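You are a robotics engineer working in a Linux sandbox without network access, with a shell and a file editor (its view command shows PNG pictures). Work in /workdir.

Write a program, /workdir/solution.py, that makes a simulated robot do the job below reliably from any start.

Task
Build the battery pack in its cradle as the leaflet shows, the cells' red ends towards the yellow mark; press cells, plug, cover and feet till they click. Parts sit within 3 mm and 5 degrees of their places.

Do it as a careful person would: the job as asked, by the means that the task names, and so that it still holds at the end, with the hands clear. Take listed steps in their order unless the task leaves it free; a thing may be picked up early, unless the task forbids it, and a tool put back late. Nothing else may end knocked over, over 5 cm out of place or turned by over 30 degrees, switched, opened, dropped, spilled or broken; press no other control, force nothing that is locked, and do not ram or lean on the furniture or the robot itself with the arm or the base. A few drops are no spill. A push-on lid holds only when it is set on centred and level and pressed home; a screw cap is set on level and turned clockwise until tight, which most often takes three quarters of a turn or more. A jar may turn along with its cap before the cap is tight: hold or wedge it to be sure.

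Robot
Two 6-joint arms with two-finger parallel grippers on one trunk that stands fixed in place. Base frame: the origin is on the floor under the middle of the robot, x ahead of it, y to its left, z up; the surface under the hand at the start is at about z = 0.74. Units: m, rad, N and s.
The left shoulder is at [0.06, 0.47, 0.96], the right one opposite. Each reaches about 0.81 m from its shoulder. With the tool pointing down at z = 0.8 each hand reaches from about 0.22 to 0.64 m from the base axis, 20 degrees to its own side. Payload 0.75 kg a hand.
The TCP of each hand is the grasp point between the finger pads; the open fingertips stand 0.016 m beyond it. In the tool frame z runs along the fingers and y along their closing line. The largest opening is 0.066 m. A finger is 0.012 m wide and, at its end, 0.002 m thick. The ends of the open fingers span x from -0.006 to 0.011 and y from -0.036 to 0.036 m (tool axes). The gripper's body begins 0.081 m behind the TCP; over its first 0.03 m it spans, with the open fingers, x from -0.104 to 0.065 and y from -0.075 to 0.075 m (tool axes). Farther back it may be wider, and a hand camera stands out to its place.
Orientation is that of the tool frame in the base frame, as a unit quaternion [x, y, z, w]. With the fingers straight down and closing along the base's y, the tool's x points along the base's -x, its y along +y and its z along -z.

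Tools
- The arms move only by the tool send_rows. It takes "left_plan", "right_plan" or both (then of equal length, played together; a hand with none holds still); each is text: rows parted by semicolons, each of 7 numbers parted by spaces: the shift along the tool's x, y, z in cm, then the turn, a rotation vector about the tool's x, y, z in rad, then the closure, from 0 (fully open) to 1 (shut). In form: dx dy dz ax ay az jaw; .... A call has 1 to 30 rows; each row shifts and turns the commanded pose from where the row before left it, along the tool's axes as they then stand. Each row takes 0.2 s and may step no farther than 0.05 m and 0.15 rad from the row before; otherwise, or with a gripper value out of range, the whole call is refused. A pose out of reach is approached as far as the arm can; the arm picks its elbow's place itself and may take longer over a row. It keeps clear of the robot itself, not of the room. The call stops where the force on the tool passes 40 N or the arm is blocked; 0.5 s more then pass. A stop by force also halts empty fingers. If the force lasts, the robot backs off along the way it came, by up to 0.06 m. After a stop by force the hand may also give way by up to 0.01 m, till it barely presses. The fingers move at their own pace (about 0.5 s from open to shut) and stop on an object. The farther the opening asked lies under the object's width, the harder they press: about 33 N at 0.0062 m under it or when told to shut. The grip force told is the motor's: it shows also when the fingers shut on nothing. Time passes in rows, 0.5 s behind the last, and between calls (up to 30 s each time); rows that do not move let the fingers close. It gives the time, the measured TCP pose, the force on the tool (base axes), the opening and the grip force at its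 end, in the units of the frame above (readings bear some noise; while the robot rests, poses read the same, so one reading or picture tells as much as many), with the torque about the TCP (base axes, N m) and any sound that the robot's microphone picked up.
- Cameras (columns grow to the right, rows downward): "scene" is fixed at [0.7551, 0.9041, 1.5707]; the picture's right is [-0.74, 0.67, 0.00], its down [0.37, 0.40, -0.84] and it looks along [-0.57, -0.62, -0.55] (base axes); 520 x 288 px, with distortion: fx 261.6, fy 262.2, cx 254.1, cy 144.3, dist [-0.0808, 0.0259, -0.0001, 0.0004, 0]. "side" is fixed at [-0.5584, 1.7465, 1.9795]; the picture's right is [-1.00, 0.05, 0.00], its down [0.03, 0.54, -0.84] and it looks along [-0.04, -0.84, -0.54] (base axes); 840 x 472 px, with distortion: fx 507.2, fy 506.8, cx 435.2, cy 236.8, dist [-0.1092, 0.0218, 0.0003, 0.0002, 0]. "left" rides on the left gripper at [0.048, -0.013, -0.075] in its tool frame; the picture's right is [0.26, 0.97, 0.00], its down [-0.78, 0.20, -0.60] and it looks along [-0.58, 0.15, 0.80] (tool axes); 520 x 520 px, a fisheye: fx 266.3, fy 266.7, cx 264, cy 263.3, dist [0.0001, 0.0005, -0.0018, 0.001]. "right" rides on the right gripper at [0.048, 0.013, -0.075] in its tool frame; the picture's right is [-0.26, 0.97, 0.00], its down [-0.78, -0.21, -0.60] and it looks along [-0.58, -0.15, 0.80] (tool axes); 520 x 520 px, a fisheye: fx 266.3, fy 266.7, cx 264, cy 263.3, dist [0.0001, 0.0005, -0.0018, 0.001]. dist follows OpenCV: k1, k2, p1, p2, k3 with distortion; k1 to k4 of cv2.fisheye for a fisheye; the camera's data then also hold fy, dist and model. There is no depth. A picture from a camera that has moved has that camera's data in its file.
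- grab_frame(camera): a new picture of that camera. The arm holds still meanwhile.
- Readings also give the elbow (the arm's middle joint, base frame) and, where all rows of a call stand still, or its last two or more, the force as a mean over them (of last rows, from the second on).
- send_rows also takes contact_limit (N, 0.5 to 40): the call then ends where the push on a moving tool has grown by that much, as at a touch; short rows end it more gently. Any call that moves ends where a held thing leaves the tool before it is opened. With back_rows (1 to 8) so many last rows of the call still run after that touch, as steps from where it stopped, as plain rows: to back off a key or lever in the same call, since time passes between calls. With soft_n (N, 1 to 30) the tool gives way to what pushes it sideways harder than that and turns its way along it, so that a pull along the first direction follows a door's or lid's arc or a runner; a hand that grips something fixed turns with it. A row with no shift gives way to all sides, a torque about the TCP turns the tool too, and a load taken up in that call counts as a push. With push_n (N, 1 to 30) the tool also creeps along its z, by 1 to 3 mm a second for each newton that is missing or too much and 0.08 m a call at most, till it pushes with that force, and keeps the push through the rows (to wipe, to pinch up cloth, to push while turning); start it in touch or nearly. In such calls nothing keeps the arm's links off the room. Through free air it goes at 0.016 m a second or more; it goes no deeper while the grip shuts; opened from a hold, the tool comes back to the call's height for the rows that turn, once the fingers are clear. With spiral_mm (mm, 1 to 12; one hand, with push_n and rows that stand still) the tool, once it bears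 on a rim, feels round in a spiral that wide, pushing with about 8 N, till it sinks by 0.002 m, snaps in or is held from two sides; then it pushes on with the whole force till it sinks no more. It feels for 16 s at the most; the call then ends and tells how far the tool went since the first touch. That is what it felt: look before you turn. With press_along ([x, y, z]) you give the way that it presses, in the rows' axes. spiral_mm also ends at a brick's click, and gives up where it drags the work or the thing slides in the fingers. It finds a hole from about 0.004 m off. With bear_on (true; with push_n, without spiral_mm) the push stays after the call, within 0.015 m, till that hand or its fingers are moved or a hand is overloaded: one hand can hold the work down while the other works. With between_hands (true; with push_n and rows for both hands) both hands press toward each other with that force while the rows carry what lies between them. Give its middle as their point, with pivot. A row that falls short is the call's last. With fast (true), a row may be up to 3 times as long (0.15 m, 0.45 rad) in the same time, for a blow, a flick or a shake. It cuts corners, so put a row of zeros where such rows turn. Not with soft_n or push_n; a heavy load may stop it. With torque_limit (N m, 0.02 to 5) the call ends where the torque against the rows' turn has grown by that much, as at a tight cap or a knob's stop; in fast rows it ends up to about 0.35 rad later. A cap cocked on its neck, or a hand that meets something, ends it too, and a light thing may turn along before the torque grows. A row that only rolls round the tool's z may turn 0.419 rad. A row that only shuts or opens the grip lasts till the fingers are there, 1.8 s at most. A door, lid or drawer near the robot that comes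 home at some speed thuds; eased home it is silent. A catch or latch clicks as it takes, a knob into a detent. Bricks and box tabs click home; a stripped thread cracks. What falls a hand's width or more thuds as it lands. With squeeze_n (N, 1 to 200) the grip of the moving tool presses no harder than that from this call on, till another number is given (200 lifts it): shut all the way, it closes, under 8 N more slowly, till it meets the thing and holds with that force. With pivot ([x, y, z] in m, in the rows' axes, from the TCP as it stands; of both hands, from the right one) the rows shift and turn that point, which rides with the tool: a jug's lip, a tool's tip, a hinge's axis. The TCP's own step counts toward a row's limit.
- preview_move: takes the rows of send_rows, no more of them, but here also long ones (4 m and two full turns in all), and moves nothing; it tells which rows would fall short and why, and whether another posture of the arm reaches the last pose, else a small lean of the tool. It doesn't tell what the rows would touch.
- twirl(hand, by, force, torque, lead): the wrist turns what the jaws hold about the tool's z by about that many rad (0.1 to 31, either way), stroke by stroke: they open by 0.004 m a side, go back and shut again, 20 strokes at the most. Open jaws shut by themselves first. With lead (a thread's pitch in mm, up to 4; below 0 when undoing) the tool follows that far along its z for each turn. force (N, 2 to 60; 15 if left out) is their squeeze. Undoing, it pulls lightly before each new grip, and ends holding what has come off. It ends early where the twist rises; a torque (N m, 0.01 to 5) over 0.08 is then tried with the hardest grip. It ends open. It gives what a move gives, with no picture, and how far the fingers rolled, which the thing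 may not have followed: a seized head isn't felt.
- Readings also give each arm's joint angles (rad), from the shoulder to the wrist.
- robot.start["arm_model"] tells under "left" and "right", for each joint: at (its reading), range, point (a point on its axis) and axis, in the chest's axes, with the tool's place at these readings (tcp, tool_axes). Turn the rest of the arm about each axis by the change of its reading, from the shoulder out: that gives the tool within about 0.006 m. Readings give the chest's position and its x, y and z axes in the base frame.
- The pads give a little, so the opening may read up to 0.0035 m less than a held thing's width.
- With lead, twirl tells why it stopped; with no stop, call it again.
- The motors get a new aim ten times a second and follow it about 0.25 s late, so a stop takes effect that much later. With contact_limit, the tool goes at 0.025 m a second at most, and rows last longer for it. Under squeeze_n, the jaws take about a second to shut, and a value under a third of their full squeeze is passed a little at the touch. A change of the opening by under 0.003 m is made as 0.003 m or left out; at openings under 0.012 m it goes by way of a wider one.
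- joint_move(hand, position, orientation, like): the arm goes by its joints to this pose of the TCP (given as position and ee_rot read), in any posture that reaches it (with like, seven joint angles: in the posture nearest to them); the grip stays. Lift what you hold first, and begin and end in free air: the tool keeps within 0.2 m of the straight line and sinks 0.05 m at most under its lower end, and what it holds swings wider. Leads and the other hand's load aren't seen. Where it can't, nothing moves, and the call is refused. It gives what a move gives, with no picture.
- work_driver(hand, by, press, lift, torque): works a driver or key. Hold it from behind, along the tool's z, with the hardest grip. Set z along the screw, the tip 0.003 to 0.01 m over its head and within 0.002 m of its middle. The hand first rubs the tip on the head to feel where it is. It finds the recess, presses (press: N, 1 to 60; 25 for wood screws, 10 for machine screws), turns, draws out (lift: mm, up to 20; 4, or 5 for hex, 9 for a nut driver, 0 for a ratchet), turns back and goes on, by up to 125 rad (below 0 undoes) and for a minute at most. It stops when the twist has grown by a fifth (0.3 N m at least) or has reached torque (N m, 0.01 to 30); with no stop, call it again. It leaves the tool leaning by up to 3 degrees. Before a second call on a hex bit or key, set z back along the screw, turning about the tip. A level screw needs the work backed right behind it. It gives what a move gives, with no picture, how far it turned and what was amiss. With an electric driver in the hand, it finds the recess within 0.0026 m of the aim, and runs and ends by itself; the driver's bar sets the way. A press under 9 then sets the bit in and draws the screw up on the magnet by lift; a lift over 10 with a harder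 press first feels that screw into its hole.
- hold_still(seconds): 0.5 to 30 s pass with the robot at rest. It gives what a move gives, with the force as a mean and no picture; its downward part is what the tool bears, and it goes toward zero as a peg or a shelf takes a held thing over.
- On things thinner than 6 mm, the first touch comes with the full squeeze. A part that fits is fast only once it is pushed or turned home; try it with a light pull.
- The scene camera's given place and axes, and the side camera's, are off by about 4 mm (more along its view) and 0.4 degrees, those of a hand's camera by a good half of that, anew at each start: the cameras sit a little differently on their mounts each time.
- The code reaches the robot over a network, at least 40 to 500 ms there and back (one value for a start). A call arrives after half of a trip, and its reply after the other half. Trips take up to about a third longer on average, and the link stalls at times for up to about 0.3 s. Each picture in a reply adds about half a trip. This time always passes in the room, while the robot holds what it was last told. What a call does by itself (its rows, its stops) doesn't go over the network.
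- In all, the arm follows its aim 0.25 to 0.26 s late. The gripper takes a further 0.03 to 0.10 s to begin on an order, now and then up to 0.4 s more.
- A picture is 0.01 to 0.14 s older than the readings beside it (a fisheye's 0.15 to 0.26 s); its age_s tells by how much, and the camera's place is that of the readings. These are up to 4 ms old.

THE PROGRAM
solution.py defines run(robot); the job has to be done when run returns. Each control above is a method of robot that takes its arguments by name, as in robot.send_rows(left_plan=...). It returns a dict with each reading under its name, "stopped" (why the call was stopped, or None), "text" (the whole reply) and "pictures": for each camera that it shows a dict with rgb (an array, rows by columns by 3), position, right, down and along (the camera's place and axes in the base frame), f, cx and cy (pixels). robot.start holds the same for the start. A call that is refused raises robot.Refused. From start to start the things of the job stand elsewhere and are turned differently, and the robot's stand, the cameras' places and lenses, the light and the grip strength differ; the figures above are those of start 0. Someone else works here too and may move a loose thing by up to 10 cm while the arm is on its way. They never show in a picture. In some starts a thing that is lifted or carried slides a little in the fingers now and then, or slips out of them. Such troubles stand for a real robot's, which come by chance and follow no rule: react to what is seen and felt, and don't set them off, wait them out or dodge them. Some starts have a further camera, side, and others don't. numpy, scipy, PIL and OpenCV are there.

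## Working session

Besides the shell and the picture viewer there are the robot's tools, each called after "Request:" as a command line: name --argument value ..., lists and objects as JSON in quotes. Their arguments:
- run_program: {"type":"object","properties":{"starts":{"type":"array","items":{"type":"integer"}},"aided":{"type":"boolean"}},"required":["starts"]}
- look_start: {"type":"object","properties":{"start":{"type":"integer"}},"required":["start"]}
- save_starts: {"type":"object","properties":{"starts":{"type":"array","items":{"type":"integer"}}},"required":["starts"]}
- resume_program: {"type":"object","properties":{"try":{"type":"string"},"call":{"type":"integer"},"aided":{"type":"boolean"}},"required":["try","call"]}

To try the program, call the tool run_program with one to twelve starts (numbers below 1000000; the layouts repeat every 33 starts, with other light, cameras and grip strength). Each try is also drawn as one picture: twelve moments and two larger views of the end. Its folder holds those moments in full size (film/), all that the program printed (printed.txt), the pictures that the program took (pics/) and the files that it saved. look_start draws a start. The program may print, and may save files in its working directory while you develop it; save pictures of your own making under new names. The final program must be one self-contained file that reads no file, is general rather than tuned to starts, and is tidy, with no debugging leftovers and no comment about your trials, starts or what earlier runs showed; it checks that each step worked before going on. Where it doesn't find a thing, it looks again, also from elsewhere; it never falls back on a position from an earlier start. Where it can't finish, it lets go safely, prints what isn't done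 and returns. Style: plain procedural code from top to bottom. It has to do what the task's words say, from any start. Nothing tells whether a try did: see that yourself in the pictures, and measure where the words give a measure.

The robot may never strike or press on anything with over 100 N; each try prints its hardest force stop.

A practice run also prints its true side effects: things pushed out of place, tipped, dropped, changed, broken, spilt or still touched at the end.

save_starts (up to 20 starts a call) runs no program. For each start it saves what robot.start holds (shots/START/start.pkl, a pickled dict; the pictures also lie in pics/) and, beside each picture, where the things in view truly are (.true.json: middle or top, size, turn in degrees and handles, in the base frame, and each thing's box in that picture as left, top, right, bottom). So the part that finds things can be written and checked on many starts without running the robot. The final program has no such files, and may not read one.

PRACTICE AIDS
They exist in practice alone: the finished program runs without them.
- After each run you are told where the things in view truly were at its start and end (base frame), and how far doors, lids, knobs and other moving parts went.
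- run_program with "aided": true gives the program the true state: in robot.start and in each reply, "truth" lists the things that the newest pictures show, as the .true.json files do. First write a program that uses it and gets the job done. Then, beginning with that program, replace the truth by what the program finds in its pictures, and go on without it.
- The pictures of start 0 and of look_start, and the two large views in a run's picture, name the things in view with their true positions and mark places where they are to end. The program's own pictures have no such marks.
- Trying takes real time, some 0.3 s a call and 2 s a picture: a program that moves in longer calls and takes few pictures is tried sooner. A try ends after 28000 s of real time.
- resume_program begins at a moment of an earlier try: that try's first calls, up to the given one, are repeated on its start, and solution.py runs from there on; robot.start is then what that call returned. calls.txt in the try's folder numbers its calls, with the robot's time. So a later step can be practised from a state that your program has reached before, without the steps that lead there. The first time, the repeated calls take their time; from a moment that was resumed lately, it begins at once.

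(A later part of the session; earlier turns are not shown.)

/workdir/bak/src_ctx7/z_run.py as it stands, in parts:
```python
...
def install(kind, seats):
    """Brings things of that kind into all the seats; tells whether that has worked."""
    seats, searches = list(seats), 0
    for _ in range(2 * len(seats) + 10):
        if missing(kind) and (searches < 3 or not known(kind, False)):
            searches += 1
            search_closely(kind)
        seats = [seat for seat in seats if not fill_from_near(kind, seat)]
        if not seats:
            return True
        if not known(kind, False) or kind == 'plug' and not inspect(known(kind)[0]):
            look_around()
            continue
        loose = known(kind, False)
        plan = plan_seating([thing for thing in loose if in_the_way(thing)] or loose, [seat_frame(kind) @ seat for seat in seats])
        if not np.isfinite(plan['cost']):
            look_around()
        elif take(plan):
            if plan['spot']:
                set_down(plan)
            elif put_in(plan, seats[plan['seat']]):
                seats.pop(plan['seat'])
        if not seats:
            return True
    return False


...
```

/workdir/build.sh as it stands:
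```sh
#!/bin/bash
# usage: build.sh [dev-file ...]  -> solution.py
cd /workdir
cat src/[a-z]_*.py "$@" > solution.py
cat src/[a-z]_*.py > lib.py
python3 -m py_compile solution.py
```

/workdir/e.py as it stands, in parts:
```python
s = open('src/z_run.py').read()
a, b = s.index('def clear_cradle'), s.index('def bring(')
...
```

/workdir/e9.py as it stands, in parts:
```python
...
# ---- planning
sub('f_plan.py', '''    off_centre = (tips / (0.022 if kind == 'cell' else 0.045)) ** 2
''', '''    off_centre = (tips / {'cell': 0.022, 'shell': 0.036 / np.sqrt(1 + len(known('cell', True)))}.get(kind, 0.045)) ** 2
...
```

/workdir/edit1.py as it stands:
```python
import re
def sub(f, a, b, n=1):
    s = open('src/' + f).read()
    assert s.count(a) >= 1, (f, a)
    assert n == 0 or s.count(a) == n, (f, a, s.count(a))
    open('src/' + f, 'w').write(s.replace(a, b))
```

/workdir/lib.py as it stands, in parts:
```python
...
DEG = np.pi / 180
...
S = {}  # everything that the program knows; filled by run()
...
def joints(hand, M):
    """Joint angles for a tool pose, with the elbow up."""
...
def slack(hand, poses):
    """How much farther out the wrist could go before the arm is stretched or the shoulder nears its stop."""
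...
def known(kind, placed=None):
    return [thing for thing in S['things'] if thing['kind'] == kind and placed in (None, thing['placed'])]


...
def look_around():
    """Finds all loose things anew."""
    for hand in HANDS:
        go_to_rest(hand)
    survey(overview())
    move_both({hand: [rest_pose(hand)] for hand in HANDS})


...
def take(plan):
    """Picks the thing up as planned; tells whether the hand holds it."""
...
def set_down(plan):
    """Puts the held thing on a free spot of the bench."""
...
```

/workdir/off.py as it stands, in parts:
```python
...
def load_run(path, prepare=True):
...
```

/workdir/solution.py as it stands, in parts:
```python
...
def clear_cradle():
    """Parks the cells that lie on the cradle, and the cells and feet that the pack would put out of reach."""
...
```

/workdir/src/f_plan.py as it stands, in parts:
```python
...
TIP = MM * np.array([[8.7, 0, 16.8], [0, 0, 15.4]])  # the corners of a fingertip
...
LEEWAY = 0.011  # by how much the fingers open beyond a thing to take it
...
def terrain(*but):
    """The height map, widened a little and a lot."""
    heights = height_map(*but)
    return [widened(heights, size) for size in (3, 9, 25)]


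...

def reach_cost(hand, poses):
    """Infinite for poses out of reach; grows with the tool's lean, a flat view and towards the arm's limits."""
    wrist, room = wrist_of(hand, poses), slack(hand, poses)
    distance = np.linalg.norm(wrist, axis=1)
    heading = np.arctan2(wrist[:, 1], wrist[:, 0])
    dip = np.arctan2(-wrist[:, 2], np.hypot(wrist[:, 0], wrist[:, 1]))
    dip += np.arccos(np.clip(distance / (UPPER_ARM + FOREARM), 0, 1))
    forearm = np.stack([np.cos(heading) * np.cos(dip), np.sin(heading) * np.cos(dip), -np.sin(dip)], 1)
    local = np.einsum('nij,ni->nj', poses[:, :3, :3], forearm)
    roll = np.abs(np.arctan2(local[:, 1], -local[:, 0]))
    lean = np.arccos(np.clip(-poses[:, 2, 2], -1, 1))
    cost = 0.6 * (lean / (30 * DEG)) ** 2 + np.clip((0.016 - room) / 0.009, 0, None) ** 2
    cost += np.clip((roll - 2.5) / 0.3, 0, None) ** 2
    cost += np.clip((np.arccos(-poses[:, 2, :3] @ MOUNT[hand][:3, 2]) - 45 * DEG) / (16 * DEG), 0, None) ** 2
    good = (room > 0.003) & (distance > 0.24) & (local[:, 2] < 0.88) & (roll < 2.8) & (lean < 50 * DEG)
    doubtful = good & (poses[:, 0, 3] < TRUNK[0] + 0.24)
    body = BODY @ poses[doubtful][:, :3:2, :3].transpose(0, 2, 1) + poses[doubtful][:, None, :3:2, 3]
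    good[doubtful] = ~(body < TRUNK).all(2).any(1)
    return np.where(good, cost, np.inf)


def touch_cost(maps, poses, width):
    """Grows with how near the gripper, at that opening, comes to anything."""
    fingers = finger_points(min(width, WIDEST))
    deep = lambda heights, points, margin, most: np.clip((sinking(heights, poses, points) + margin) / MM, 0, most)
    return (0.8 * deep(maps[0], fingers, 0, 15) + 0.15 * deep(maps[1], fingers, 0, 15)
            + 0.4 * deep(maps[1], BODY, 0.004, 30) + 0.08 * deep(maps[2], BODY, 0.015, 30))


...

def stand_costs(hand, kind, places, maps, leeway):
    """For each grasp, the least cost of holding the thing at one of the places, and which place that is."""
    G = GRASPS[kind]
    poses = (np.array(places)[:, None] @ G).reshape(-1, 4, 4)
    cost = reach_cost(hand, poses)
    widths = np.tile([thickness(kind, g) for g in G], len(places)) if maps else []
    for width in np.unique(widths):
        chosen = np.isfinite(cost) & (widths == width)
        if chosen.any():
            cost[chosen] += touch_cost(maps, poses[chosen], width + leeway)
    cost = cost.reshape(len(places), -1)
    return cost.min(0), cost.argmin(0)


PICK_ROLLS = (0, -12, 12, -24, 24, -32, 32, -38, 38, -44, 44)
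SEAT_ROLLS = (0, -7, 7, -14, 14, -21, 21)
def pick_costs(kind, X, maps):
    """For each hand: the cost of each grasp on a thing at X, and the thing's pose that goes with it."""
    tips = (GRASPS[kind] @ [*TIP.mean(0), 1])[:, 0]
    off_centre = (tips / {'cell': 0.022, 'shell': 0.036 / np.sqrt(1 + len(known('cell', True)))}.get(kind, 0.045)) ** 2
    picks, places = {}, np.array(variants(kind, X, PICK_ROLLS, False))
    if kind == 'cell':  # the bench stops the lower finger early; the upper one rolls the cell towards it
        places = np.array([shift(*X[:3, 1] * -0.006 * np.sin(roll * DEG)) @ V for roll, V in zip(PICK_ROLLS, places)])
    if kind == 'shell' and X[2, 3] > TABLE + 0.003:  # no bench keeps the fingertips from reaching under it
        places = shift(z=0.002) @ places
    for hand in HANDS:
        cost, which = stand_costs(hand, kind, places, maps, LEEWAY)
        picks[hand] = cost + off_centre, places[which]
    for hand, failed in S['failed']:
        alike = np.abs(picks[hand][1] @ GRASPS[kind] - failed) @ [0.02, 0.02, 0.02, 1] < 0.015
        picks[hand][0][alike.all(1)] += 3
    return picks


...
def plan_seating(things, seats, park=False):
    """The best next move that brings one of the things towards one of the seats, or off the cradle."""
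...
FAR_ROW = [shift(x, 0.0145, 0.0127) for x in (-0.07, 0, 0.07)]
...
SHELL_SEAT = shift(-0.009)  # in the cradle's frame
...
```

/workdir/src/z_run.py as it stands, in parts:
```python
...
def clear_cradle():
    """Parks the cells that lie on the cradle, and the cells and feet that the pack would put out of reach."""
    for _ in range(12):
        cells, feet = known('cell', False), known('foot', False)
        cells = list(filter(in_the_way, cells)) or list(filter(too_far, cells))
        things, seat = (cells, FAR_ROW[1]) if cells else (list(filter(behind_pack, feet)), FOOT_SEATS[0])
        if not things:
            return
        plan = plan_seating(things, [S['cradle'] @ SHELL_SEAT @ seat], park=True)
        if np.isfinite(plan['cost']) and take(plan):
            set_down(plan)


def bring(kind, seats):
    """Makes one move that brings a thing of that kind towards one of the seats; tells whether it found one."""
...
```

```bash
cd /workdir && cat > tsettle.py <<'EOF'
import glob, re, numpy as np
rows = []
for f in sorted(glob.glob('runs/0[23][0-9]_start*/notes.txt')):
    if int(f[5:8]) < 24: continue
    L = open(f).read().split('\n'); plan = None; settles = []
    for l in L:
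        if ' PLAN ' in l: plan = l; settles = []; stop = False
        elif plan and ' settle ' in l: settles.append([float(x) for x in re.findall(r'\[([^\]|]*)\]', l)[0].split()])
        elif plan and 'STOP' in l: stop = True
        elif plan and ' TAKE ' in l:
            if len(settles) >= 3: rows.append((plan.split()[2], 'True' in l, stop, settles[-1], f[5:-10], plan.split('lean')[1].split()[0]))
            plan = None
for kind in ('cell', 'shell', 'cover', 'board', 'plug', 'foot'):
    R = [r for r in rows if r[0] == kind]
    z = np.array([r[3][2] for r in R]); ok = np.array([r[1] for r in R])
    print(kind, len(R), 'fail', (~ok).sum(), 'z pct', np.percentile(z[ok], [0, 5, 50, 95, 100]).round(1))
    for r in R:
        if not r[1] or r[3][2] > 2.5: print('   ', r[1:])
EOF
timeout 100 ./py tsettle.py; grep -l "PLAN cell left spot cost 12.7 lean 44" runs/*/notes.txt
```

```text
cell 641 fail 18 z pct [-2.5 -1.1  0.1  1.3 10.3]
    (True, False, [2.3, 2.3, 10.3], '024_start23', '26')
    (True, False, [0.9, 0.8, 3.5], '024_start23', '17')
    (True, False, [3.1, -0.9, 5.0], '024_start24', '33')
    (True, False, [2.6, 1.1, 3.2], '024_start25', '17')
    (False, True, [-0.8, 0.6, -0.6], '024_start29', '2')
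    (False, True, [0.6, 1.2, 2.2], '024_start29', '39')
    (False, True, [-0.0, -0.5, -0.6], '024_start36', '6')
    (False, True, [-1.4, -1.3, -0.7], '024_start36', '17')
    (True, False, [2.6, 1.9, 3.4], '024_start36', '32')
    (False, True, [0.4, -0.2, 1.2], '029_start56', '11')
    (False, False, [0.9, 1.8, 4.2], '029_start56', '39')
    (False, False, [2.0, -1.9, 4.5], '029_start70', '23')
    (True, False, [0.9, 2.0, 3.9], '029_start72', '24')
    (False, False, [1.5, -1.0, 1.7], '029_start72', '24')
    (False, False, [1.8, 3.2, 8.5], '029_start72', '13')
    (True, False, [1.9, 1.7, 6.2], '029_start72', '12')
    (True, False, [0.3, -1.4, 2.6], '029_start75', '32')
    (False, True, [0.4, -2.6, 5.1], '029_start79', '44')
    (True, False, [1.6, 1.7, 2.8], '030_start103', '37')
    (True, False, [2.0, -0.7, 2.9], '030_start108', '32')
    (True, False, [0.9, 1.6, 4.9], '030_start110', '20')
    (False, True, [-0.3, -1.2, 0.7], '034_start125', '0')
    (False, True, [0.4, -0.9, -0.9], '034_start125', '6')
    (True, False, [0.7, -1.3, 4.0], '034_start126', '26')
    (True, False, [0.5, 0.6, 2.8], '034_start127', '33')
    (True, False, [1.5, -0.6, 3.9], '034_start144', '24')
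    (True, False, [0.8, -1.7, 4.9], '035_start150', '37')
    (True, False, [2.1, 1.2, 4.8], '035_start154', '38')
    (False, True, [-0.9, 0.2, 0.1], '035_start155', '5')
    (False, False, [0.6, 0.9, 3.0], '035_start166', '10')
    (True, False, [0.4, 1.4, 2.9], '039_start169', '37')
    (False, False, [2.1, -1.5, 6.1], '039_start171', '13')
    (False, False, [-0.5, -0.4, 0.8], '039_start171', '15')
    (True, False, [1.4, -2.1, 2.7], '039_start171', '32')
    (False, True, [3.0, -0.5, 7.4], '039_start178', '44')
    (True, False, [1.5, 2.1, 5.2], '039_start187', '38')
    (False, True, [0.1, -0.8, 4.0], '039_start187', '4')
shell 122 fail 1 z pct [-1.2 -0.8  0.6  1.9  4. ]
    (True, False, [-0.4, 1.8, 4.0], '029_start79', '30')
    (False, True, [1.3, 0.6, 1.3], '039_start178', '18')
cover 75 fail 1 z pct [-1.3 -1.1  0.1  1.   3. ]
    (True, False, [0.9, 1.6, 3.0], '039_start168', '5')
    (False, True, [1.1, -0.4, 0.7], '039_start192', '11')
board 62 fail 0 z pct [-1.3 -1.2  0.   0.9  1.8]
plug 138 fail 0 z pct [-1.3 -0.8  0.1  1.2  1.8]
foot 165 fail 5 z pct [-2.  -1.2  0.1  1.2  8.6]
    (True, False, [3.7, -0.8, 8.6], '024_start25', '29')
    (True, False, [1.1, -2.3, 2.6], '030_start107', '18')
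    (False, False, [4.4, -0.4, 8.4], '034_start124', '29')
    (True, False, [2.6, -1.6, 4.9], '034_start124', '23')
    (False, False, [4.2, -2.1, 12.1], '035_start149', '30')
    (False, False, [5.1, -2.3, 11.4], '035_start149', '29')
    (False, False, [3.5, -0.9, 6.9], '035_start149', '29')
    (False, False, [4.0, -2.6, 9.7], '035_start149', '24')
    (True, False, [4.7, -1.1, 5.7], '035_start149', '29')
runs/029_start79/notes.txt
```

```bash
cd /workdir && grep -n -B9 -A3 "TAKE False" runs/039_start171/notes.txt | cut -c1-150 | head -60; grep -n -B9 -A2 "TAKE False" runs/035_start166/notes.txt | cut -c1-150; for s in 167 168 169 170 171 182 186 187 190 191 192; do echo -n "$s: "; head -1 runs/039_start$s/printed.txt | cut -c1-220; done
```

```text
12-[126|16]  track True [-0.3  0.4  0.3 -0.  -0.8 -0.5] 76 0.89
13-[126|16] PLAN cell left spot cost 2.5 lean 13 13 from [502.8  28.9 754.9] to [570. 105. 749.]
14-[134|17]  track True [ 0.5  0.   0.4 -0.   0.7 -0.1] 75 0.88
15-[136|17]  settle [-2.4  2.8 -3.8] [0.5 0.3 0.1]
16-[136|18]  track True [ 0.   0.1  0.8 -0.   0.4 -0.1] 76 0.89
17-[139|18]  settle [-0.4  1.  -1.6] [0.3 0.2 0. ]
18-[146|18]  settle [ 2.1 -1.5  6.1] [-0.4 -0.5  0.2]
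19-[150|18]  jaw 40.0 39.9
20-[172|26] SURVEY 1116112
21:[187|26] TAKE False 
22-[187|26] PLAN cell left spot cost 3.0 lean 24 13 from [526.3  11.4 754.9] to [585. 120. 749.]
23-[196|27]  track True [ 0.4 -0.   0.5  0.   0.6 -0.4] 76 0.89
24-[198|27]  settle [-1.  -0.4 -0.6] [-0.1  0.2 -0.1]
--
75-[335|50] PUT cell True
76-[335|50] PLAN cell left seat0 cost 0.5 lean 15 18 from [405.8 281.7 750.2] to [505.    1.9 757.9]
77-[346|51]  track True [ 0.7 -0.2 -0.6  0.  -1.4 -1.2] 85 1.00
78-[348|51]  settle [ 0.3 -1.2  2.3] [ 0.  -0.2 -0.3]
79-[348|52]  track True [ 0.3 -0.1  0.4  0.  -0.7 -0. ] 85 1.00
80-[350|52]  settle [ 1.  -0.2  0.7] [-0.1  0.3 -0.3]
81-[352|52]  settle [-0.5 -0.4  0.8] [ 0.2 -0.1 -0. ]
82-[356|52]  jaw 38.0 38.0
83-[382|60] SURVEY 1116112
84:[394|60] TAKE False 
85-[394|60] PLAN cell right seat1 cost 0.3 lean 0 7 from [301.8 -32.1 753.6] to [503.8 -67.8 757.9]
86-[399|61]  track True [ 0.4 -0.2  0.1  0.  -0.6  0. ] 82 0.96
87-[401|61]  settle [ 0.5 -1.6 -0.9] [-0.3 -0.1 -0.1]
184-[451|75] PUT cell False
185-[451|75] PLAN cell right seat0 cost 1.1 lean 10 9 from [477.9 -15.5 766.1] to [478.5 -13.9 758. ]
186-[453|76]  track True [-0.   0.1  0.9  0.   0.2  0.5] 76 0.89
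187-[455|76]  settle [-1.3 -1.   1.4] [ 0.1 -0.  -0.1]
188-[455|77]  track True [ 0.8 -0.1 -0.6 -0.   0.1 -0.1] 76 0.89
189-[459|77]  settle [0.5 0.1 0.7] [-0.1  0.2 -0.1]
190-[465|77]  settle [0.6 0.9 3. ] [ 0.  -0.3  0.2]
191-[468|77]  jaw 40.0 40.0
192-[488|85] SURVEY 1116112
193:[498|85] TAKE False 
194-[498|85] PLAN cell left seat0 cost 2.3 lean 18 24 from [478.2 -13.4 761.8] to [478.2 -13.6 758. ]
195-[504|86]  track True [-0.7 -0.8  1.3 -0.  -0.  -0.3] 85 1.00
167: S1116112 S1116112 sh+ slip S1116112 ce- ce+ ce+ ce+ ce+ ce+ ce+ bo+ pl+ co+ fo+ fo+ S1116112 clicks 10 cpu 79
168: S1116112 S1116112 sh+ ce+ ce+ slip S1116112 ce- ce+ ce+ tips+ ce+ ce+ bo+ pl+ slip S1116112 co- anchor spiral co+ fo+ fo+ S1116112 clicks 10 cpu 86
169: S1116112 S1116112 sh+ ce+ ce+ ce+ ce+ ce+ ce+ bo+ anchor spiral pl+ anchor spiral anchor spiral anchor spiral S1116112 co+ fo+ fo+ S1116112 clicks 10 cpu 76
170: S1116112 S1116112 sh+ ce+ ce+ ce+ ce+ ce+ ce+ bo+ pl+ anchor spiral co+ fo+ fo+ S1116112 clicks 10 cpu 76
171: S1116112 S1116112 S1116112 sh+ ce+ S1116112 ce+ ce+ ce+ ce+ ce+ bo+ tips+ pl+ co+ S1116112 fo+ fo+ S1116112 clicks 10 cpu 97
182: S1116112 S1116112 sh+ ce+ ce+ ce+ ce+ S1116112 ce+ ce+ bo+ tips+ pl+ co+ fo+ fo+ S1116112 clicks 10 cpu 77
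186: S1116112 S1116112 sh+ ce+ ce+ S1116112 ce+ ce+ ce+ ce+ bo+ anchor spiral anchor spiral S1116112 pl+ anchor spiral co+ S1116112 fo+ fo+ S1116112 clicks 10 cpu 92
187: S1116112 S1116112 sh+ S1116112 ce+ ce+ ce+ ce+ slip S1116112 ce+ ce+ bo+ pl+ slip S1116112 co- co+ fo+ S1116112 fo+ S1116112 clicks 10 cpu 99
190: S1116112 S1116112 sh+ ce+ ce+ ce+ ce+ ce+ ce+ bo+ anchor spiral pl+ co+ fo+ anchor spiral fo+ S1116112 clicks 10 cpu 78
191: S1116112 S1116112 sh+ ce+ ce+ ce+ ce+ ce+ ce+ bo+ anchor spiral anchor spiral S1116112 pl+ anchor tips+ co+ fo+ tips+ fo+ S1116112 clicks 10 cpu 65
192: S1116112 S1116112 sh+ ce+ ce+ ce+ ce+ ce+ ce+ bo+ anchor spiral pl+ slip S1116112 slip S1116112 co- anchor spiral co+ fo+ fo+ S1116112 clicks 10 cpu 99
```

```bash
cd /workdir && cat > e40.py <<'EOF'
from edit1 import sub
sub('f_plan.py', '''def reach_cost(hand, poses):
    """Infinite for poses out of reach; grows with the tool's lean, a flat view and towards the arm's limits."""
''', '''def reach_cost(hand, poses, spare=0.003):
    """Infinite for poses with less slack than spare; grows with the tool's lean, a flat view and towards the limits."""
''')
sub('f_plan.py', '''    cost += np.clip((roll - 2.5) / 0.3, 0, None) ** 2
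''', '''    cost += np.clip((0.003 - room) / 0.0015, 0, None) ** 2 + np.clip((roll - 2.5) / 0.3, 0, None) ** 2
    cost += np.clip((np.abs(poses[:, 2, 1]) - np.sin(37 * DEG)) / 0.02, 0, None) ** 2  # one finger far under the other
''')
sub('f_plan.py', 'good = (room > 0.003) &', 'good = (room > spare) &')
sub('f_plan.py', 'def stand_costs(hand, kind, places, maps, leeway):', 'def stand_costs(hand, kind, places, maps, leeway, spare=0.003):')
sub('f_plan.py', '''    cost = reach_cost(hand, poses)
    widths''', '''    cost = reach_cost(hand, poses, spare)
    widths''')
sub('f_plan.py', 'PICK_ROLLS = (0, -12, 12, -24, 24, -32, 32, -38, 38, -44, 44)', 'PICK_ROLLS = (0, -12, 12, -24, 24, -32, 32, -38, 38, -40, 40, -43, 43)')
sub('f_plan.py', 'stand_costs(hand, kind, places, maps, LEEWAY)', "stand_costs(hand, kind, places, maps, LEEWAY, -0.001 if kind == 'cell' else 0.003)")
sub('z_run.py', '''        if np.isfinite(plan['cost']) and take(plan):
            set_down(plan)


def bring''', '''        if not np.isfinite(plan['cost']):
            look_around()
        elif take(plan):
            set_down(plan)


def bring''')
EOF
./py e40.py && ./build.sh && cat > tfar3.py <<'EOF'
from off import *
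for run, i in (('runs/039_start178', 26), ('runs/034_start145', 26), ('runs/029_start79', 26), ('runs/030_start112', 26)):
    try: d = load_run(run, False)
    except Exception as e: print(run, e); continue
    S['things'] = d['pics'][i]['things']; S['failed'] = []
    cells = list(filter(too_far, known('cell')))
    if not cells: print(run, 'no far'); continue
    p = plan_seating(cells, [S['cradle'] @ SHELL_SEAT @ FAR_ROW[1]], park=True)
    if np.isfinite(p['cost']):
        M = p['from'] @ p['grasp']
        print(run, p['hand'], 'cost %.1f' % p['cost'], 'roll %.0f' % np.degrees(np.arcsin(M[2, 1])), 'lean %.0f' % np.degrees(np.arccos(-M[2, 2])), 'slack %.1f' % (slack(p['hand'], M) * 1000), 'touch', touch_cost(terrain(p['thing']), M[None], 0.029), joints(p['hand'], M), (p['grasp'] @ [*TIP.mean(0), 1])[0])
    else: print(run, 'none')
EOF
ls -d runs/*_start{13,46,79,112,145,178}; timeout 250 ./py tfar3.py
```

```text
runs/009_start13
runs/019_start13
runs/021_start46
runs/029_start79
runs/033_start112
runs/034_start145
runs/039_start178
runs/039_start178 left cost 13.8 roll 38 lean 38 slack 0.8 touch [3.08] [-0.64  1.19  0.72 -0.05  0.56  1.5 ] -0.009995105376596224
runs/034_start145 left cost 10.2 roll 38 lean 39 slack 4.8 touch [2.55] [-0.62  1.17  0.76 -0.16  0.54  1.6 ] -0.00999346967299174
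runs/029_start79 left cost 11.1 roll 38 lean 38 slack 2.6 touch [3.17] [-0.65  1.18  0.73 -0.04  0.55  1.48] -0.009995105376596224
runs/030_start112 [Errno 2] No such file or directory: 'runs/030_start112/log.pkl'
```

```bash
cd /workdir && cat > dev/only_clear.py <<'EOF'


def build_pack():
    clear_cradle()
    return []
EOF
./build.sh dev/only_clear.py dev/trace.py && python -c "import ast;ast.parse(open('solution.py').read())" && awk 'length>120' src/*.py
```

```text
(no output)
```

Request:
run_program --starts '[178,79,211,244,277,310,55,88]'

```text
start 178: the program ran to its end; ended at 331 s after 147 calls; force stops 0; side effects: none; picture: runs/040_start178/film.png
truly, at the start (base frame, m): battery shell middle [0.511, 0.192, 0.747], turned -169.0 degrees; protection board middle [0.427, -0.054, 0.753], turned -88.0 degrees; battery cell middle [0.63, 0.035, 0.749], turned -118.0 degrees; battery cell middle [0.449, 0.101, 0.749], turned 173.0 degrees; battery cell middle [0.497, -0.135, 0.754], turned -157.0 degrees; battery cell middle [0.562, -0.136, 0.755], turned 87.0 degrees; battery cell middle [0.422, -0.342, 0.749], turned -100.0 degrees; battery cell middle [0.561, -0.04, 0.755], turned -139.0 degrees; plug block middle [0.342, -0.431, 0.748], turned -101.0 degrees; battery cover middle [0.57, -0.287, 0.75], turned 9.0 degrees; rubber foot middle [0.546, -0.362, 0.746], turned 102.0 degrees; cell holder middle [0.388, -0.055, 0.745], turned -88.0 degrees; dusty fan middle [0.497, -0.52, 0.746], turned -78.0 degrees; laptop drive middle [0.542, 0.325, 0.795], turned -125.0 degrees; drive holder middle [0.542, 0.325, 0.753], turned -125.0 degrees; thumb nut middle [0.54, -0.648, 0.781], turned -90.0 degrees
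truly, at the end (base frame, m): battery shell middle [0.511, 0.192, 0.747], turned -169.0 degrees; protection board middle [0.427, -0.054, 0.753], turned -88.0 degrees; battery cell middle [0.361, 0.106, 0.749], turned -164.0 degrees; battery cell middle [0.449, 0.101, 0.749], turned 173.0 degrees; battery cell middle [0.393, -0.235, 0.749], turned 166.0 degrees; battery cell middle [0.615, -0.415, 0.749], turned 61.0 degrees; battery cell middle [0.422, -0.342, 0.749], turned -100.0 degrees; battery cell middle [0.483, -0.22, 0.749], turned 166.0 degrees; plug block middle [0.342, -0.431, 0.748], turned -101.0 degrees; battery cover middle [0.57, -0.287, 0.75], turned 9.0 degrees; rubber foot middle [0.546, -0.362, 0.746], turned 102.0 degrees; dusty fan middle [0.497, -0.52, 0.746], turned -78.0 degrees; green network lead middle [0.516, 0.465, 0.743]; laptop drive middle [0.542, 0.325, 0.795], turned -125.0 degrees; drive holder middle [0.542, 0.325, 0.753], turned -125.0 degrees; thumb nut middle [0.54, -0.648, 0.781], turned -90.0 degrees
S1116112 slip S1116112 clicks 0 cpu 81

start 79: the program ran to its end; ended at 281 s after 116 calls; force stops 0; side effects: none; picture: runs/040_start79/film.png
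truly, at the start (base frame, m): battery shell middle [0.511, 0.192, 0.747], turned -169.0 degrees; protection board middle [0.427, -0.054, 0.753], turned -88.0 degrees; battery cell middle [0.63, 0.035, 0.749], turned -118.0 degrees; battery cell middle [0.449, 0.101, 0.749], turned 173.0 degrees; battery cell middle [0.497, -0.135, 0.754], turned -157.0 degrees; battery cell middle [0.562, -0.136, 0.755], turned 87.0 degrees; battery cell middle [0.422, -0.342, 0.749], turned -100.0 degrees; battery cell middle [0.561, -0.04, 0.755], turned -139.0 degrees; plug block middle [0.342, -0.431, 0.748], turned -101.0 degrees; battery cover middle [0.57, -0.287, 0.75], turned 9.0 degrees; rubber foot middle [0.614, -0.198, 0.746], turned 173.0 degrees; rubber foot middle [0.546, -0.362, 0.746], turned 102.0 degrees; cell holder middle [0.388, -0.055, 0.745], turned -88.0 degrees
truly, at the end (base frame, m): battery shell middle [0.511, 0.192, 0.747], turned -169.0 degrees; protection board middle [0.427, -0.054, 0.753], turned -88.0 degrees; battery cell middle [0.338, 0.119, 0.749], turned -60.0 degrees; battery cell middle [0.449, 0.101, 0.749], turned 173.0 degrees; battery cell middle [0.36, -0.267, 0.749], turned -90.0 degrees; battery cell middle [0.648, -0.4, 0.749], turned -134.0 degrees; battery cell middle [0.422, -0.342, 0.749], turned -100.0 degrees; battery cell middle [0.466, -0.221, 0.749], turned -180.0 degrees; plug block middle [0.342, -0.431, 0.748], turned -101.0 degrees; battery cover middle [0.57, -0.287, 0.75], turned 9.0 degrees; rubber foot middle [0.614, -0.198, 0.746], turned 173.0 degrees; rubber foot middle [0.546, -0.362, 0.746], turned 102.0 degrees; dusty fan middle [0.497, -0.52, 0.746], turned -78.0 degrees; green network lead middle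 [0.516, 0.465, 0.743]; laptop drive middle [0.542, 0.325, 0.795], turned -125.0 degrees; drive holder middle [0.542, 0.325, 0.753], turned -125.0 degrees
S1116112 clicks 0 cpu 66

start 211: the program ran to its end; ended at 320 s after 152 calls; force stops 0; side effects: none; picture: runs/040_start211/film.png
truly, at the start (base frame, m): battery shell middle [0.511, 0.192, 0.747], turned -169.0 degrees; protection board middle [0.427, -0.054, 0.753], turned -88.0 degrees; battery cell middle [0.63, 0.035, 0.749], turned -118.0 degrees; battery cell middle [0.449, 0.101, 0.749], turned 173.0 degrees; battery cell middle [0.497, -0.135, 0.754], turned -157.0 degrees; battery cell middle [0.562, -0.136, 0.755], turned 87.0 degrees; battery cell middle [0.422, -0.342, 0.749], turned -100.0 degrees; battery cell middle [0.561, -0.04, 0.755], turned -139.0 degrees; plug block middle [0.342, -0.431, 0.748], turned -101.0 degrees; battery cover middle [0.57, -0.287, 0.75], turned 9.0 degrees; rubber foot middle [0.614, -0.198, 0.746], turned 173.0 degrees; rubber foot middle [0.546, -0.362, 0.746], turned 102.0 degrees; cell holder middle [0.388, -0.055, 0.745], turned -88.0 degrees; dusty fan middle [0.497, -0.52, 0.746], turned -78.0 degrees
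truly, at the end (base frame, m): battery shell middle [0.511, 0.192, 0.747], turned -169.0 degrees; protection board middle [0.427, -0.054, 0.753], turned -88.0 degrees; battery cell middle [0.338, 0.132, 0.749], turned -74.0 degrees; battery cell middle [0.449, 0.101, 0.749], turned 173.0 degrees; battery cell middle [0.394, -0.236, 0.749], turned -179.0 degrees; battery cell middle [0.633, -0.413, 0.749], turned -133.0 degrees; battery cell middle [0.422, -0.342, 0.749], turned -100.0 degrees; plug block middle [0.342, -0.431, 0.748], turned -101.0 degrees; battery cover middle [0.57, -0.287, 0.75], turned 9.0 degrees; rubber foot middle [0.546, -0.362, 0.746], turned 102.0 degrees; dusty fan middle [0.497, -0.52, 0.746], turned -78.0 degrees; green network lead middle [0.516, 0.465, 0.743]; laptop drive middle [0.542, 0.325, 0.795], turned -125.0 degrees; drive holder middle [0.542, 0.325, 0.753], turned -125.0 degrees; thumb nut middle [0.54, -0.648, 0.781], turned -90.0 degrees; green plug middle [0.592, 0.419, 0.746], turned -90.0 degrees
S1116112 slip S1116112 clicks 0 cpu 89

start 244: the program ran to its end; ended at 263 s after 114 calls; force stops 0; side effects: none; picture: runs/040_start244/film.png
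truly, at the start (base frame, m): battery shell middle [0.511, 0.192, 0.747], turned -169.0 degrees; protection board middle [0.427, -0.054, 0.753], turned -88.0 degrees; battery cell middle [0.63, 0.035, 0.749], turned -118.0 degrees; battery cell middle [0.449, 0.101, 0.749], turned 173.0 degrees; battery cell middle [0.497, -0.134, 0.754], turned -157.0 degrees; battery cell middle [0.562, -0.136, 0.755], turned 87.0 degrees; battery cell middle [0.422, -0.342, 0.749], turned -100.0 degrees; battery cell middle [0.561, -0.04, 0.755], turned -139.0 degrees; plug block middle [0.342, -0.431, 0.748], turned -101.0 degrees; battery cover middle [0.57, -0.287, 0.75], turned 9.0 degrees; rubber foot middle [0.614, -0.197, 0.746], turned 173.0 degrees; rubber foot middle [0.546, -0.362, 0.746], turned 102.0 degrees; cell holder middle [0.388, -0.055, 0.745], turned -88.0 degrees; dusty fan middle [0.497, -0.52, 0.746], turned -78.0 degrees; laptop drive middle [0.542, 0.325, 0.795], turned -125.0 degrees
truly, at the end (base frame, m): battery shell middle [0.511, 0.192, 0.747], turned -169.0 degrees; protection board middle [0.427, -0.054, 0.753], turned -88.0 degrees; battery cell middle [0.345, 0.139, 0.749], turned -90.0 degrees; battery cell middle [0.449, 0.101, 0.749], turned 173.0 degrees; battery cell middle [0.451, -0.214, 0.749], turned -179.0 degrees; battery cell middle [0.36, -0.268, 0.749], turned -75.0 degrees; battery cell middle [0.422, -0.342, 0.749], turned -100.0 degrees; battery cell middle [0.633, -0.416, 0.749], turned -134.0 degrees; plug block middle [0.342, -0.431, 0.748], turned -101.0 degrees; battery cover middle [0.57, -0.287, 0.75], turned 9.0 degrees; rubber foot middle [0.614, -0.197, 0.746], turned 173.0 degrees; rubber foot middle [0.546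, -0.362, 0.746], turned 102.0 degrees; dusty fan middle [0.497, -0.52, 0.746], turned -78.0 degrees; green network lead middle [0.515, 0.465, 0.743]; laptop drive middle [0.542, 0.325, 0.795], turned -125.0 degrees; drive holder middle [0.542, 0.325, 0.753], turned -125.0 degrees
S1116112 clicks 0 cpu 61

start 277: the program ran to its end; ended at 242 s after 117 calls; force stops 0; side effects: none; picture: runs/040_start277/film.png
truly, at the start (base frame, m): battery shell middle [0.511, 0.192, 0.747], turned -169.0 degrees; protection board middle [0.427, -0.054, 0.753], turned -88.0 degrees; battery cell middle [0.63, 0.035, 0.749], turned -118.0 degrees; battery cell middle [0.449, 0.101, 0.749], turned 173.0 degrees; battery cell middle [0.497, -0.135, 0.754], turned -157.0 degrees; battery cell middle [0.562, -0.136, 0.755], turned 87.0 degrees; battery cell middle [0.422, -0.342, 0.749], turned -100.0 degrees; battery cell middle [0.561, -0.04, 0.755], turned -139.0 degrees; plug block middle [0.342, -0.431, 0.748], turned -101.0 degrees; battery cover middle [0.57, -0.287, 0.75], turned 9.0 degrees; rubber foot middle [0.614, -0.198, 0.746], turned 173.0 degrees; rubber foot middle [0.546, -0.362, 0.746], turned 102.0 degrees; cell holder middle [0.388, -0.055, 0.745], turned -88.0 degrees; laptop drive middle [0.542, 0.325, 0.795], turned -125.0 degrees; dusty fan middle [0.497, -0.52, 0.746], turned -78.0 degrees; drive holder middle [0.542, 0.325, 0.753], turned -125.0 degrees
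truly, at the end (base frame, m): battery shell middle [0.511, 0.192, 0.747], turned -169.0 degrees; protection board middle [0.427, -0.054, 0.753], turned -88.0 degrees; battery cell middle [0.326, 0.121, 0.749], turned -90.0 degrees; battery cell middle [0.449, 0.101, 0.749], turned 173.0 degrees; battery cell middle [0.393, -0.23, 0.749], turned -180.0 degrees; battery cell middle [0.642, -0.397, 0.749], turned -135.0 degrees; battery cell middle [0.422, -0.342, 0.749], turned -100.0 degrees; battery cell middle [0.349, -0.312, 0.749], turned 90.0 degrees; plug block middle [0.342, -0.431, 0.748], turned -101.0 degrees; battery cover middle [0.57, -0.287, 0.75], turned 9.0 degrees; rubber foot middle [0.546, -0.362, 0.746], turned 102.0 degrees; dusty fan middle [0.497, -0.52, 0.746], turned -78.0 degrees; green network lead middle [0.516, 0.465, 0.743]; laptop drive middle [0.542, 0.325, 0.795], turned -125.0 degrees; drive holder middle [0.542, 0.325, 0.753], turned -125.0 degrees; thumb nut middle [0.54, -0.648, 0.781], turned -90.0 degrees
S1116112 clicks 0 cpu 65

start 310: the program ran to its end; ended at 282 s after 135 calls; force stops 0; side effects: none; picture: runs/040_start310/film.png
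truly, at the start (base frame, m): battery shell middle [0.511, 0.192, 0.747], turned -169.0 degrees; protection board middle [0.427, -0.054, 0.753], turned -88.0 degrees; battery cell middle [0.63, 0.035, 0.749], turned -118.0 degrees; battery cell middle [0.449, 0.101, 0.749], turned 173.0 degrees; battery cell middle [0.497, -0.135, 0.754], turned -157.0 degrees; battery cell middle [0.562, -0.136, 0.755], turned 87.0 degrees; battery cell middle [0.422, -0.342, 0.749], turned -100.0 degrees; battery cell middle [0.561, -0.04, 0.755], turned -139.0 degrees; plug block middle [0.342, -0.431, 0.748], turned -101.0 degrees; battery cover middle [0.57, -0.287, 0.75], turned 9.0 degrees; rubber foot middle [0.614, -0.198, 0.746], turned 173.0 degrees; rubber foot middle [0.546, -0.362, 0.746], turned 102.0 degrees; cell holder middle [0.388, -0.055, 0.745], turned -88.0 degrees; laptop drive middle [0.542, 0.325, 0.795], turned -125.0 degrees; drive holder middle [0.542, 0.325, 0.753], turned -125.0 degrees; dusty fan middle [0.497, -0.52, 0.746], turned -78.0 degrees
truly, at the end (base frame, m): battery shell middle [0.511, 0.192, 0.747], turned -169.0 degrees; protection board middle [0.427, -0.054, 0.753], turned -88.0 degrees; battery cell middle [0.474, 0.032, 0.749], turned -90.0 degrees; battery cell middle [0.449, 0.101, 0.749], turned 173.0 degrees; battery cell middle [0.607, -0.426, 0.749], turned -105.0 degrees; battery cell middle [0.39, -0.236, 0.749], turned 1.0 degrees; battery cell middle [0.422, -0.342, 0.749], turned -100.0 degrees; battery cell middle [0.708, -0.385, 0.749], turned 150.0 degrees; plug block middle [0.342, -0.431, 0.748], turned -101.0 degrees; battery cover middle [0.57, -0.287, 0.75], turned 9.0 degrees; rubber foot middle [0.614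, -0.198, 0.746], turned 173.0 degrees; rubber foot middle [0.546, -0.362, 0.746], turned 102.0 degrees; dusty fan middle [0.497, -0.52, 0.746], turned -78.0 degrees; green network lead middle [0.516, 0.465, 0.743]; laptop drive middle [0.542, 0.325, 0.795], turned -125.0 degrees; drive holder middle [0.542, 0.325, 0.753], turned -125.0 degrees
S1116112 S1116112 clicks 0 cpu 80

start 55: the program ran to its end; ended at 200 s after 76 calls; force stops 0; side effects: none; picture: runs/040_start55/film.png
truly, at the start (base frame, m): battery shell middle [0.425, 0.235, 0.747], turned -16.0 degrees; protection board middle [0.373, -0.013, 0.753], turned -81.0 degrees; battery cell middle [0.464, 0.039, 0.755], turned 119.0 degrees; battery cell middle [0.522, 0.168, 0.749], turned 0.0 degrees; battery cell middle [0.41, -0.013, 0.749], turned 47.0 degrees; battery cell middle [0.604, -0.006, 0.749], turned -66.0 degrees; battery cell middle [0.326, -0.061, 0.753], turned -68.0 degrees; battery cell middle [0.342, -0.14, 0.753], turned 47.0 degrees; plug block middle [0.553, -0.081, 0.748], turned -53.0 degrees; battery cover middle [0.564, -0.257, 0.75], turned -90.0 degrees; rubber foot middle [0.396, -0.318, 0.746], turned 129.0 degrees; rubber foot middle [0.629, -0.312, 0.746], turned -177.0 degrees; cell holder middle [0.334, -0.019, 0.745], turned -81.0 degrees; laptop drive middle [0.492, 0.375, 0.795], turned -125.0 degrees; drive holder middle [0.492, 0.375, 0.753], turned -125.0 degrees; green plug middle [0.542, 0.469, 0.746], turned -90.0 degrees
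truly, at the end (base frame, m): battery shell middle [0.425, 0.235, 0.747], turned -16.0 degrees; protection board middle [0.373, -0.013, 0.753], turned -81.0 degrees; battery cell middle [0.414, 0.076, 0.749], turned 90.0 degrees; battery cell middle [0.522, 0.168, 0.749], turned 0.0 degrees; battery cell middle [0.41, -0.013, 0.749], turned 47.0 degrees; battery cell middle [0.428, -0.22, 0.749], turned 16.0 degrees; battery cell middle [0.326, -0.061, 0.753], turned -68.0 degrees; battery cell middle [0.342, -0.139, 0.753], turned 47.0 degrees; plug block middle [0.553, -0.081, 0.748], turned -53.0 degrees; battery cover middle [0.564, -0.257, 0.75], turned -90.0 degrees; rubber foot middle [0.396, -0.318, 0.746], turned 129.0 degrees; rubber foot middle [0.629, -0.312, 0.746], turned -177.0 degrees; dusty fan middle [0.447, -0.47, 0.746], turned -78.0 degrees; laptop drive middle [0.492, 0.375, 0.795], turned -125.0 degrees; green network lead middle [0.466, 0.515, 0.743]; drive holder middle [0.492, 0.375, 0.753], turned -125.0 degrees
S1116112 clicks 0 cpu 53

start 88: the program ran to its end; ended at 178 s after 75 calls; force stops 0; side effects: none; picture: runs/040_start88/film.png
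truly, at the start (base frame, m): battery shell middle [0.425, 0.235, 0.747], turned -16.0 degrees; protection board middle [0.373, -0.012, 0.753], turned -81.0 degrees; battery cell middle [0.464, 0.04, 0.755], turned 119.0 degrees; battery cell middle [0.522, 0.168, 0.749], turned 0.0 degrees; battery cell middle [0.41, -0.012, 0.749], turned 47.0 degrees; battery cell middle [0.604, -0.005, 0.749], turned -66.0 degrees; battery cell middle [0.326, -0.061, 0.753], turned -68.0 degrees; battery cell middle [0.342, -0.139, 0.753], turned 47.0 degrees; plug block middle [0.553, -0.081, 0.748], turned -53.0 degrees; battery cover middle [0.564, -0.257, 0.75], turned -90.0 degrees; rubber foot middle [0.396, -0.318, 0.746], turned 129.0 degrees; rubber foot middle [0.629, -0.311, 0.746], turned -177.0 degrees; cell holder middle [0.334, -0.019, 0.745], turned -81.0 degrees; laptop drive middle [0.492, 0.375, 0.795], turned -125.0 degrees; drive holder middle [0.492, 0.375, 0.753], turned -125.0 degrees; green plug middle [0.542, 0.469, 0.746], turned -90.0 degrees
truly, at the end (base frame, m): battery shell middle [0.425, 0.235, 0.747], turned -16.0 degrees; protection board middle [0.373, -0.012, 0.753], turned -81.0 degrees; battery cell middle [0.383, 0.152, 0.749], turned 165.0 degrees; battery cell middle [0.522, 0.168, 0.749], turned 0.0 degrees; battery cell middle [0.41, -0.012, 0.749], turned 47.0 degrees; battery cell middle [0.43, -0.222, 0.749], turned 165.0 degrees; battery cell middle [0.326, -0.061, 0.753], turned -68.0 degrees; battery cell middle [0.342, -0.139, 0.753], turned 47.0 degrees; plug block middle [0.553, -0.081, 0.748], turned -53.0 degrees; battery cover middle [0.564, -0.257, 0.75], turned -90.0 degrees; rubber foot middle [0.629, -0.311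, 0.746], turned -177.0 degrees; dusty fan middle [0.447, -0.47, 0.746], turned -78.0 degrees; laptop drive middle [0.492, 0.375, 0.795], turned -125.0 degrees; green network lead middle [0.465, 0.515, 0.743]; drive holder middle [0.492, 0.375, 0.753], turned -125.0 degrees; thumb nut middle [0.49, -0.598, 0.781], turned -90.0 degrees
S1116112 clicks 0 cpu 55
```

```bash
cd /workdir && for s in 178 79 211 244 277 310 55 88; do echo "== $s"; grep -A11 "PLAN cell .* from \[ *6[0-3][0-9]\.[0-9]* *-*[0-9]\{1,2\}\.[0-9]* " runs/040_start$s/notes.txt | grep -v " track True\| grip" | cut -c1-135; done
```

```text
== 178
[270|36] PLAN cell left spot cost 13.0 lean 38 6 from [627.1  30.3 748.7] to [360. 105. 749.]
[290|37]  settle [-0.   1.6 -1.3] [ 0.4  0.4 -0.1]
[293|38]  settle [ 0.9  0.5 -1.4] [ 0.   0.1 -0.1]
[300|38]  settle [ 1.7 -1.   3.5] [-0.1 -0.5 -0.1]
[302|38]  jaw 23.0 22.9
[307|39] TAKE True [-13.3  -0.2  -2.7  -4.8  -0.2  -0.4]
[320|40]  jaw 40.0 40.0
== 79
[222|26] PLAN cell left spot cost 12.0 lean 39 11 from [627.1  31.2 748.6] to [345. 120. 749.]
[242|27]  settle [-1.5 -1.5 -2. ] [ 0.   0.4 -0. ]
[244|28]  settle [-0.3 -0.5  2.1] [ 0.  -0.6 -0.2]
[251|28]  settle [ 0.7 -1.   2.8] [-0.2 -0.2  0.3]
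[254|28]  jaw 23.0 22.9
[259|29] TAKE True [-12.3  -0.4  -2.4  -4.1  -0.4   0.7]
[272|30]  jaw 40.0 39.8
== 211
[199|26] PLAN cell left spot cost 11.5 lean 38 6 from [626.9  32.4 748.6] to [330. 120. 749.]
[218|27]  settle [ 2.   0.6 -0.1] [ 0.1 -0.1  0.2]
[220|28]  settle [ 0.3  0.7 -0.9] [0.  0.  0.2]
[225|28]  settle [ 0.8 -0.8  2.5] [-0.1 -0.2 -0.2]
[228|28]  jaw 23.0 23.1
[232|28]   STOP stopped in row 5 (left hand): the held thing left the tool; the commanded pose is now the measured one
[234|28]  jaw 40.0 40.1
[259|36] SURVEY 1116112
[275|36] TAKE False 
[275|36] PLAN cell left spot cost 12.3 lean 41 21 from [638.9  40.1 748.3] to [345. 135. 749.]
[286|37]  settle [ 1.8 -1.2  6.5] [-0.  -0.4 -0.2]
[287|38]  settle [ 1.  -0.4  1.5] [-0.1 -0.5 -0. ]
[293|38]  settle [2.5 0.5 4.2] [-0.5 -0.3  0.4]
[295|38]  jaw 23.0 22.8
[299|39] TAKE True [ -5.9   0.3  -1.  -14.6   0.2  -2.5]
[311|40]  jaw 40.0 40.1
== 244
[202|26] PLAN cell left spot cost 12.4 lean 38 6 from [627.   30.8 748.7] to [345. 135. 749.]
[223|27]  settle [1.9 0.2 0.6] [ 0.1 -0.4 -0.2]
[225|28]  settle [ 0.6 -0.4  1.3] [-0.2 -0.1 -0. ]
[232|28]  settle [ 1.  -0.2  3.3] [ 0.1 -0.1 -0.1]
[235|28]  jaw 23.0 23.0
[239|29] TAKE True [-14.   -0.1  -2.   -5.5  -0.2   0.5]
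[252|30]  jaw 40.0 39.8
== 277
[188|26] PLAN cell left spot cost 12.4 lean 38 6 from [628.5  33.  748.2] to [330. 120. 749.]
[208|27]  settle [-0.6  0.1 -0.3] [ 0.2 -0.1  0.1]
[210|28]  settle [-0.5  0.4 -2.5] [-0.1  0.2 -0.5]
[215|28]  settle [ 1.2 -0.1  2.8] [ 0.2 -0.3  0. ]
[218|28]  jaw 23.0 23.2
[222|29] TAKE True [-14.   -0.2  -2.6  -5.5  -0.3  -0.4]
[233|30]  jaw 40.0 40.0
== 310
[232|34] PLAN cell left spot cost 12.4 lean 39 11 from [627.9  31.2 748.6] to [465.  30. 749.]
[252|35]  settle [-1.5 -2.3  1.2] [-0.3 -0.1 -0. ]
[253|36]  settle [-0.8  0.  -0.3] [ 0.1  0.4 -0. ]
[259|36]  settle [-0.1 -0.8  2.6] [-0.4 -0.3  0. ]
[261|36]  jaw 23.0 22.9
[265|37] TAKE True [-12.7  -0.2  -0.6  -4.5  -0.2   2.5]
[274|38]  jaw 40.0 40.3
== 55
[141|16] PLAN cell right spot cost 8.8 lean 38 6 from [607.7 -11.4 749.1] to [ 435. -225.  749.]
[160|17]  settle [0.2 0.  0.2] [-0.   0.1 -0. ]
[162|18]  settle [0.1 0.5 2.7] [ 0.1 -0.2 -0.3]
[170|18]  settle [1.5 1.8 4.6] [ 0.4 -0.5  0.3]
[173|18]  jaw 23.0 22.8
[178|19] TAKE True [ 4.6  0.1 -0.  13.4  0.1  0.5]
[191|20]  jaw 40.0 39.8
== 88
[122|16] PLAN cell right spot cost 8.5 lean 38 6 from [607.8 -10.7 749.5] to [ 435. -225.  749.]
[140|17]  settle [ 0.1  0.  -1.2] [ 0.1  0.3 -0.2]
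[142|18]  settle [0.6 0.  1.5] [ 0.2 -0.2 -0.2]
[147|18]  settle [1.7 1.1 5.4] [ 0.3 -0.4  0.4]
[150|18]  jaw 23.0 22.7
[154|19] TAKE True [ 5.7  0.3  0.8 14.5  0.2  1.3]
[169|20]  jaw 40.0 40.0
```

```bash
cd /workdir && rm -rf bak/src_040 && cp -r src bak/src_040 && ./build.sh dev/trace.py && timeout 250 ./py tsmoke.py runs/034_start126 | tail -5; df -h /workdir | tail -1
```

```text
behind [np.False_, np.False_] []
park cell left 1.5 [-0.22  0.09]
park cell left 2.1 [-0.17 -0.17]
park cell left 7.0 [-0.05  0.09]
{'holder': (1, 0), 'shell': (1, 0), 'cover': (1, 0), 'cell': (6, 3), 'board': (1, 0), 'plug': (1, 0), 'foot': (2, 0)}
/dev/vda        252G   12G   70G  15% /
```

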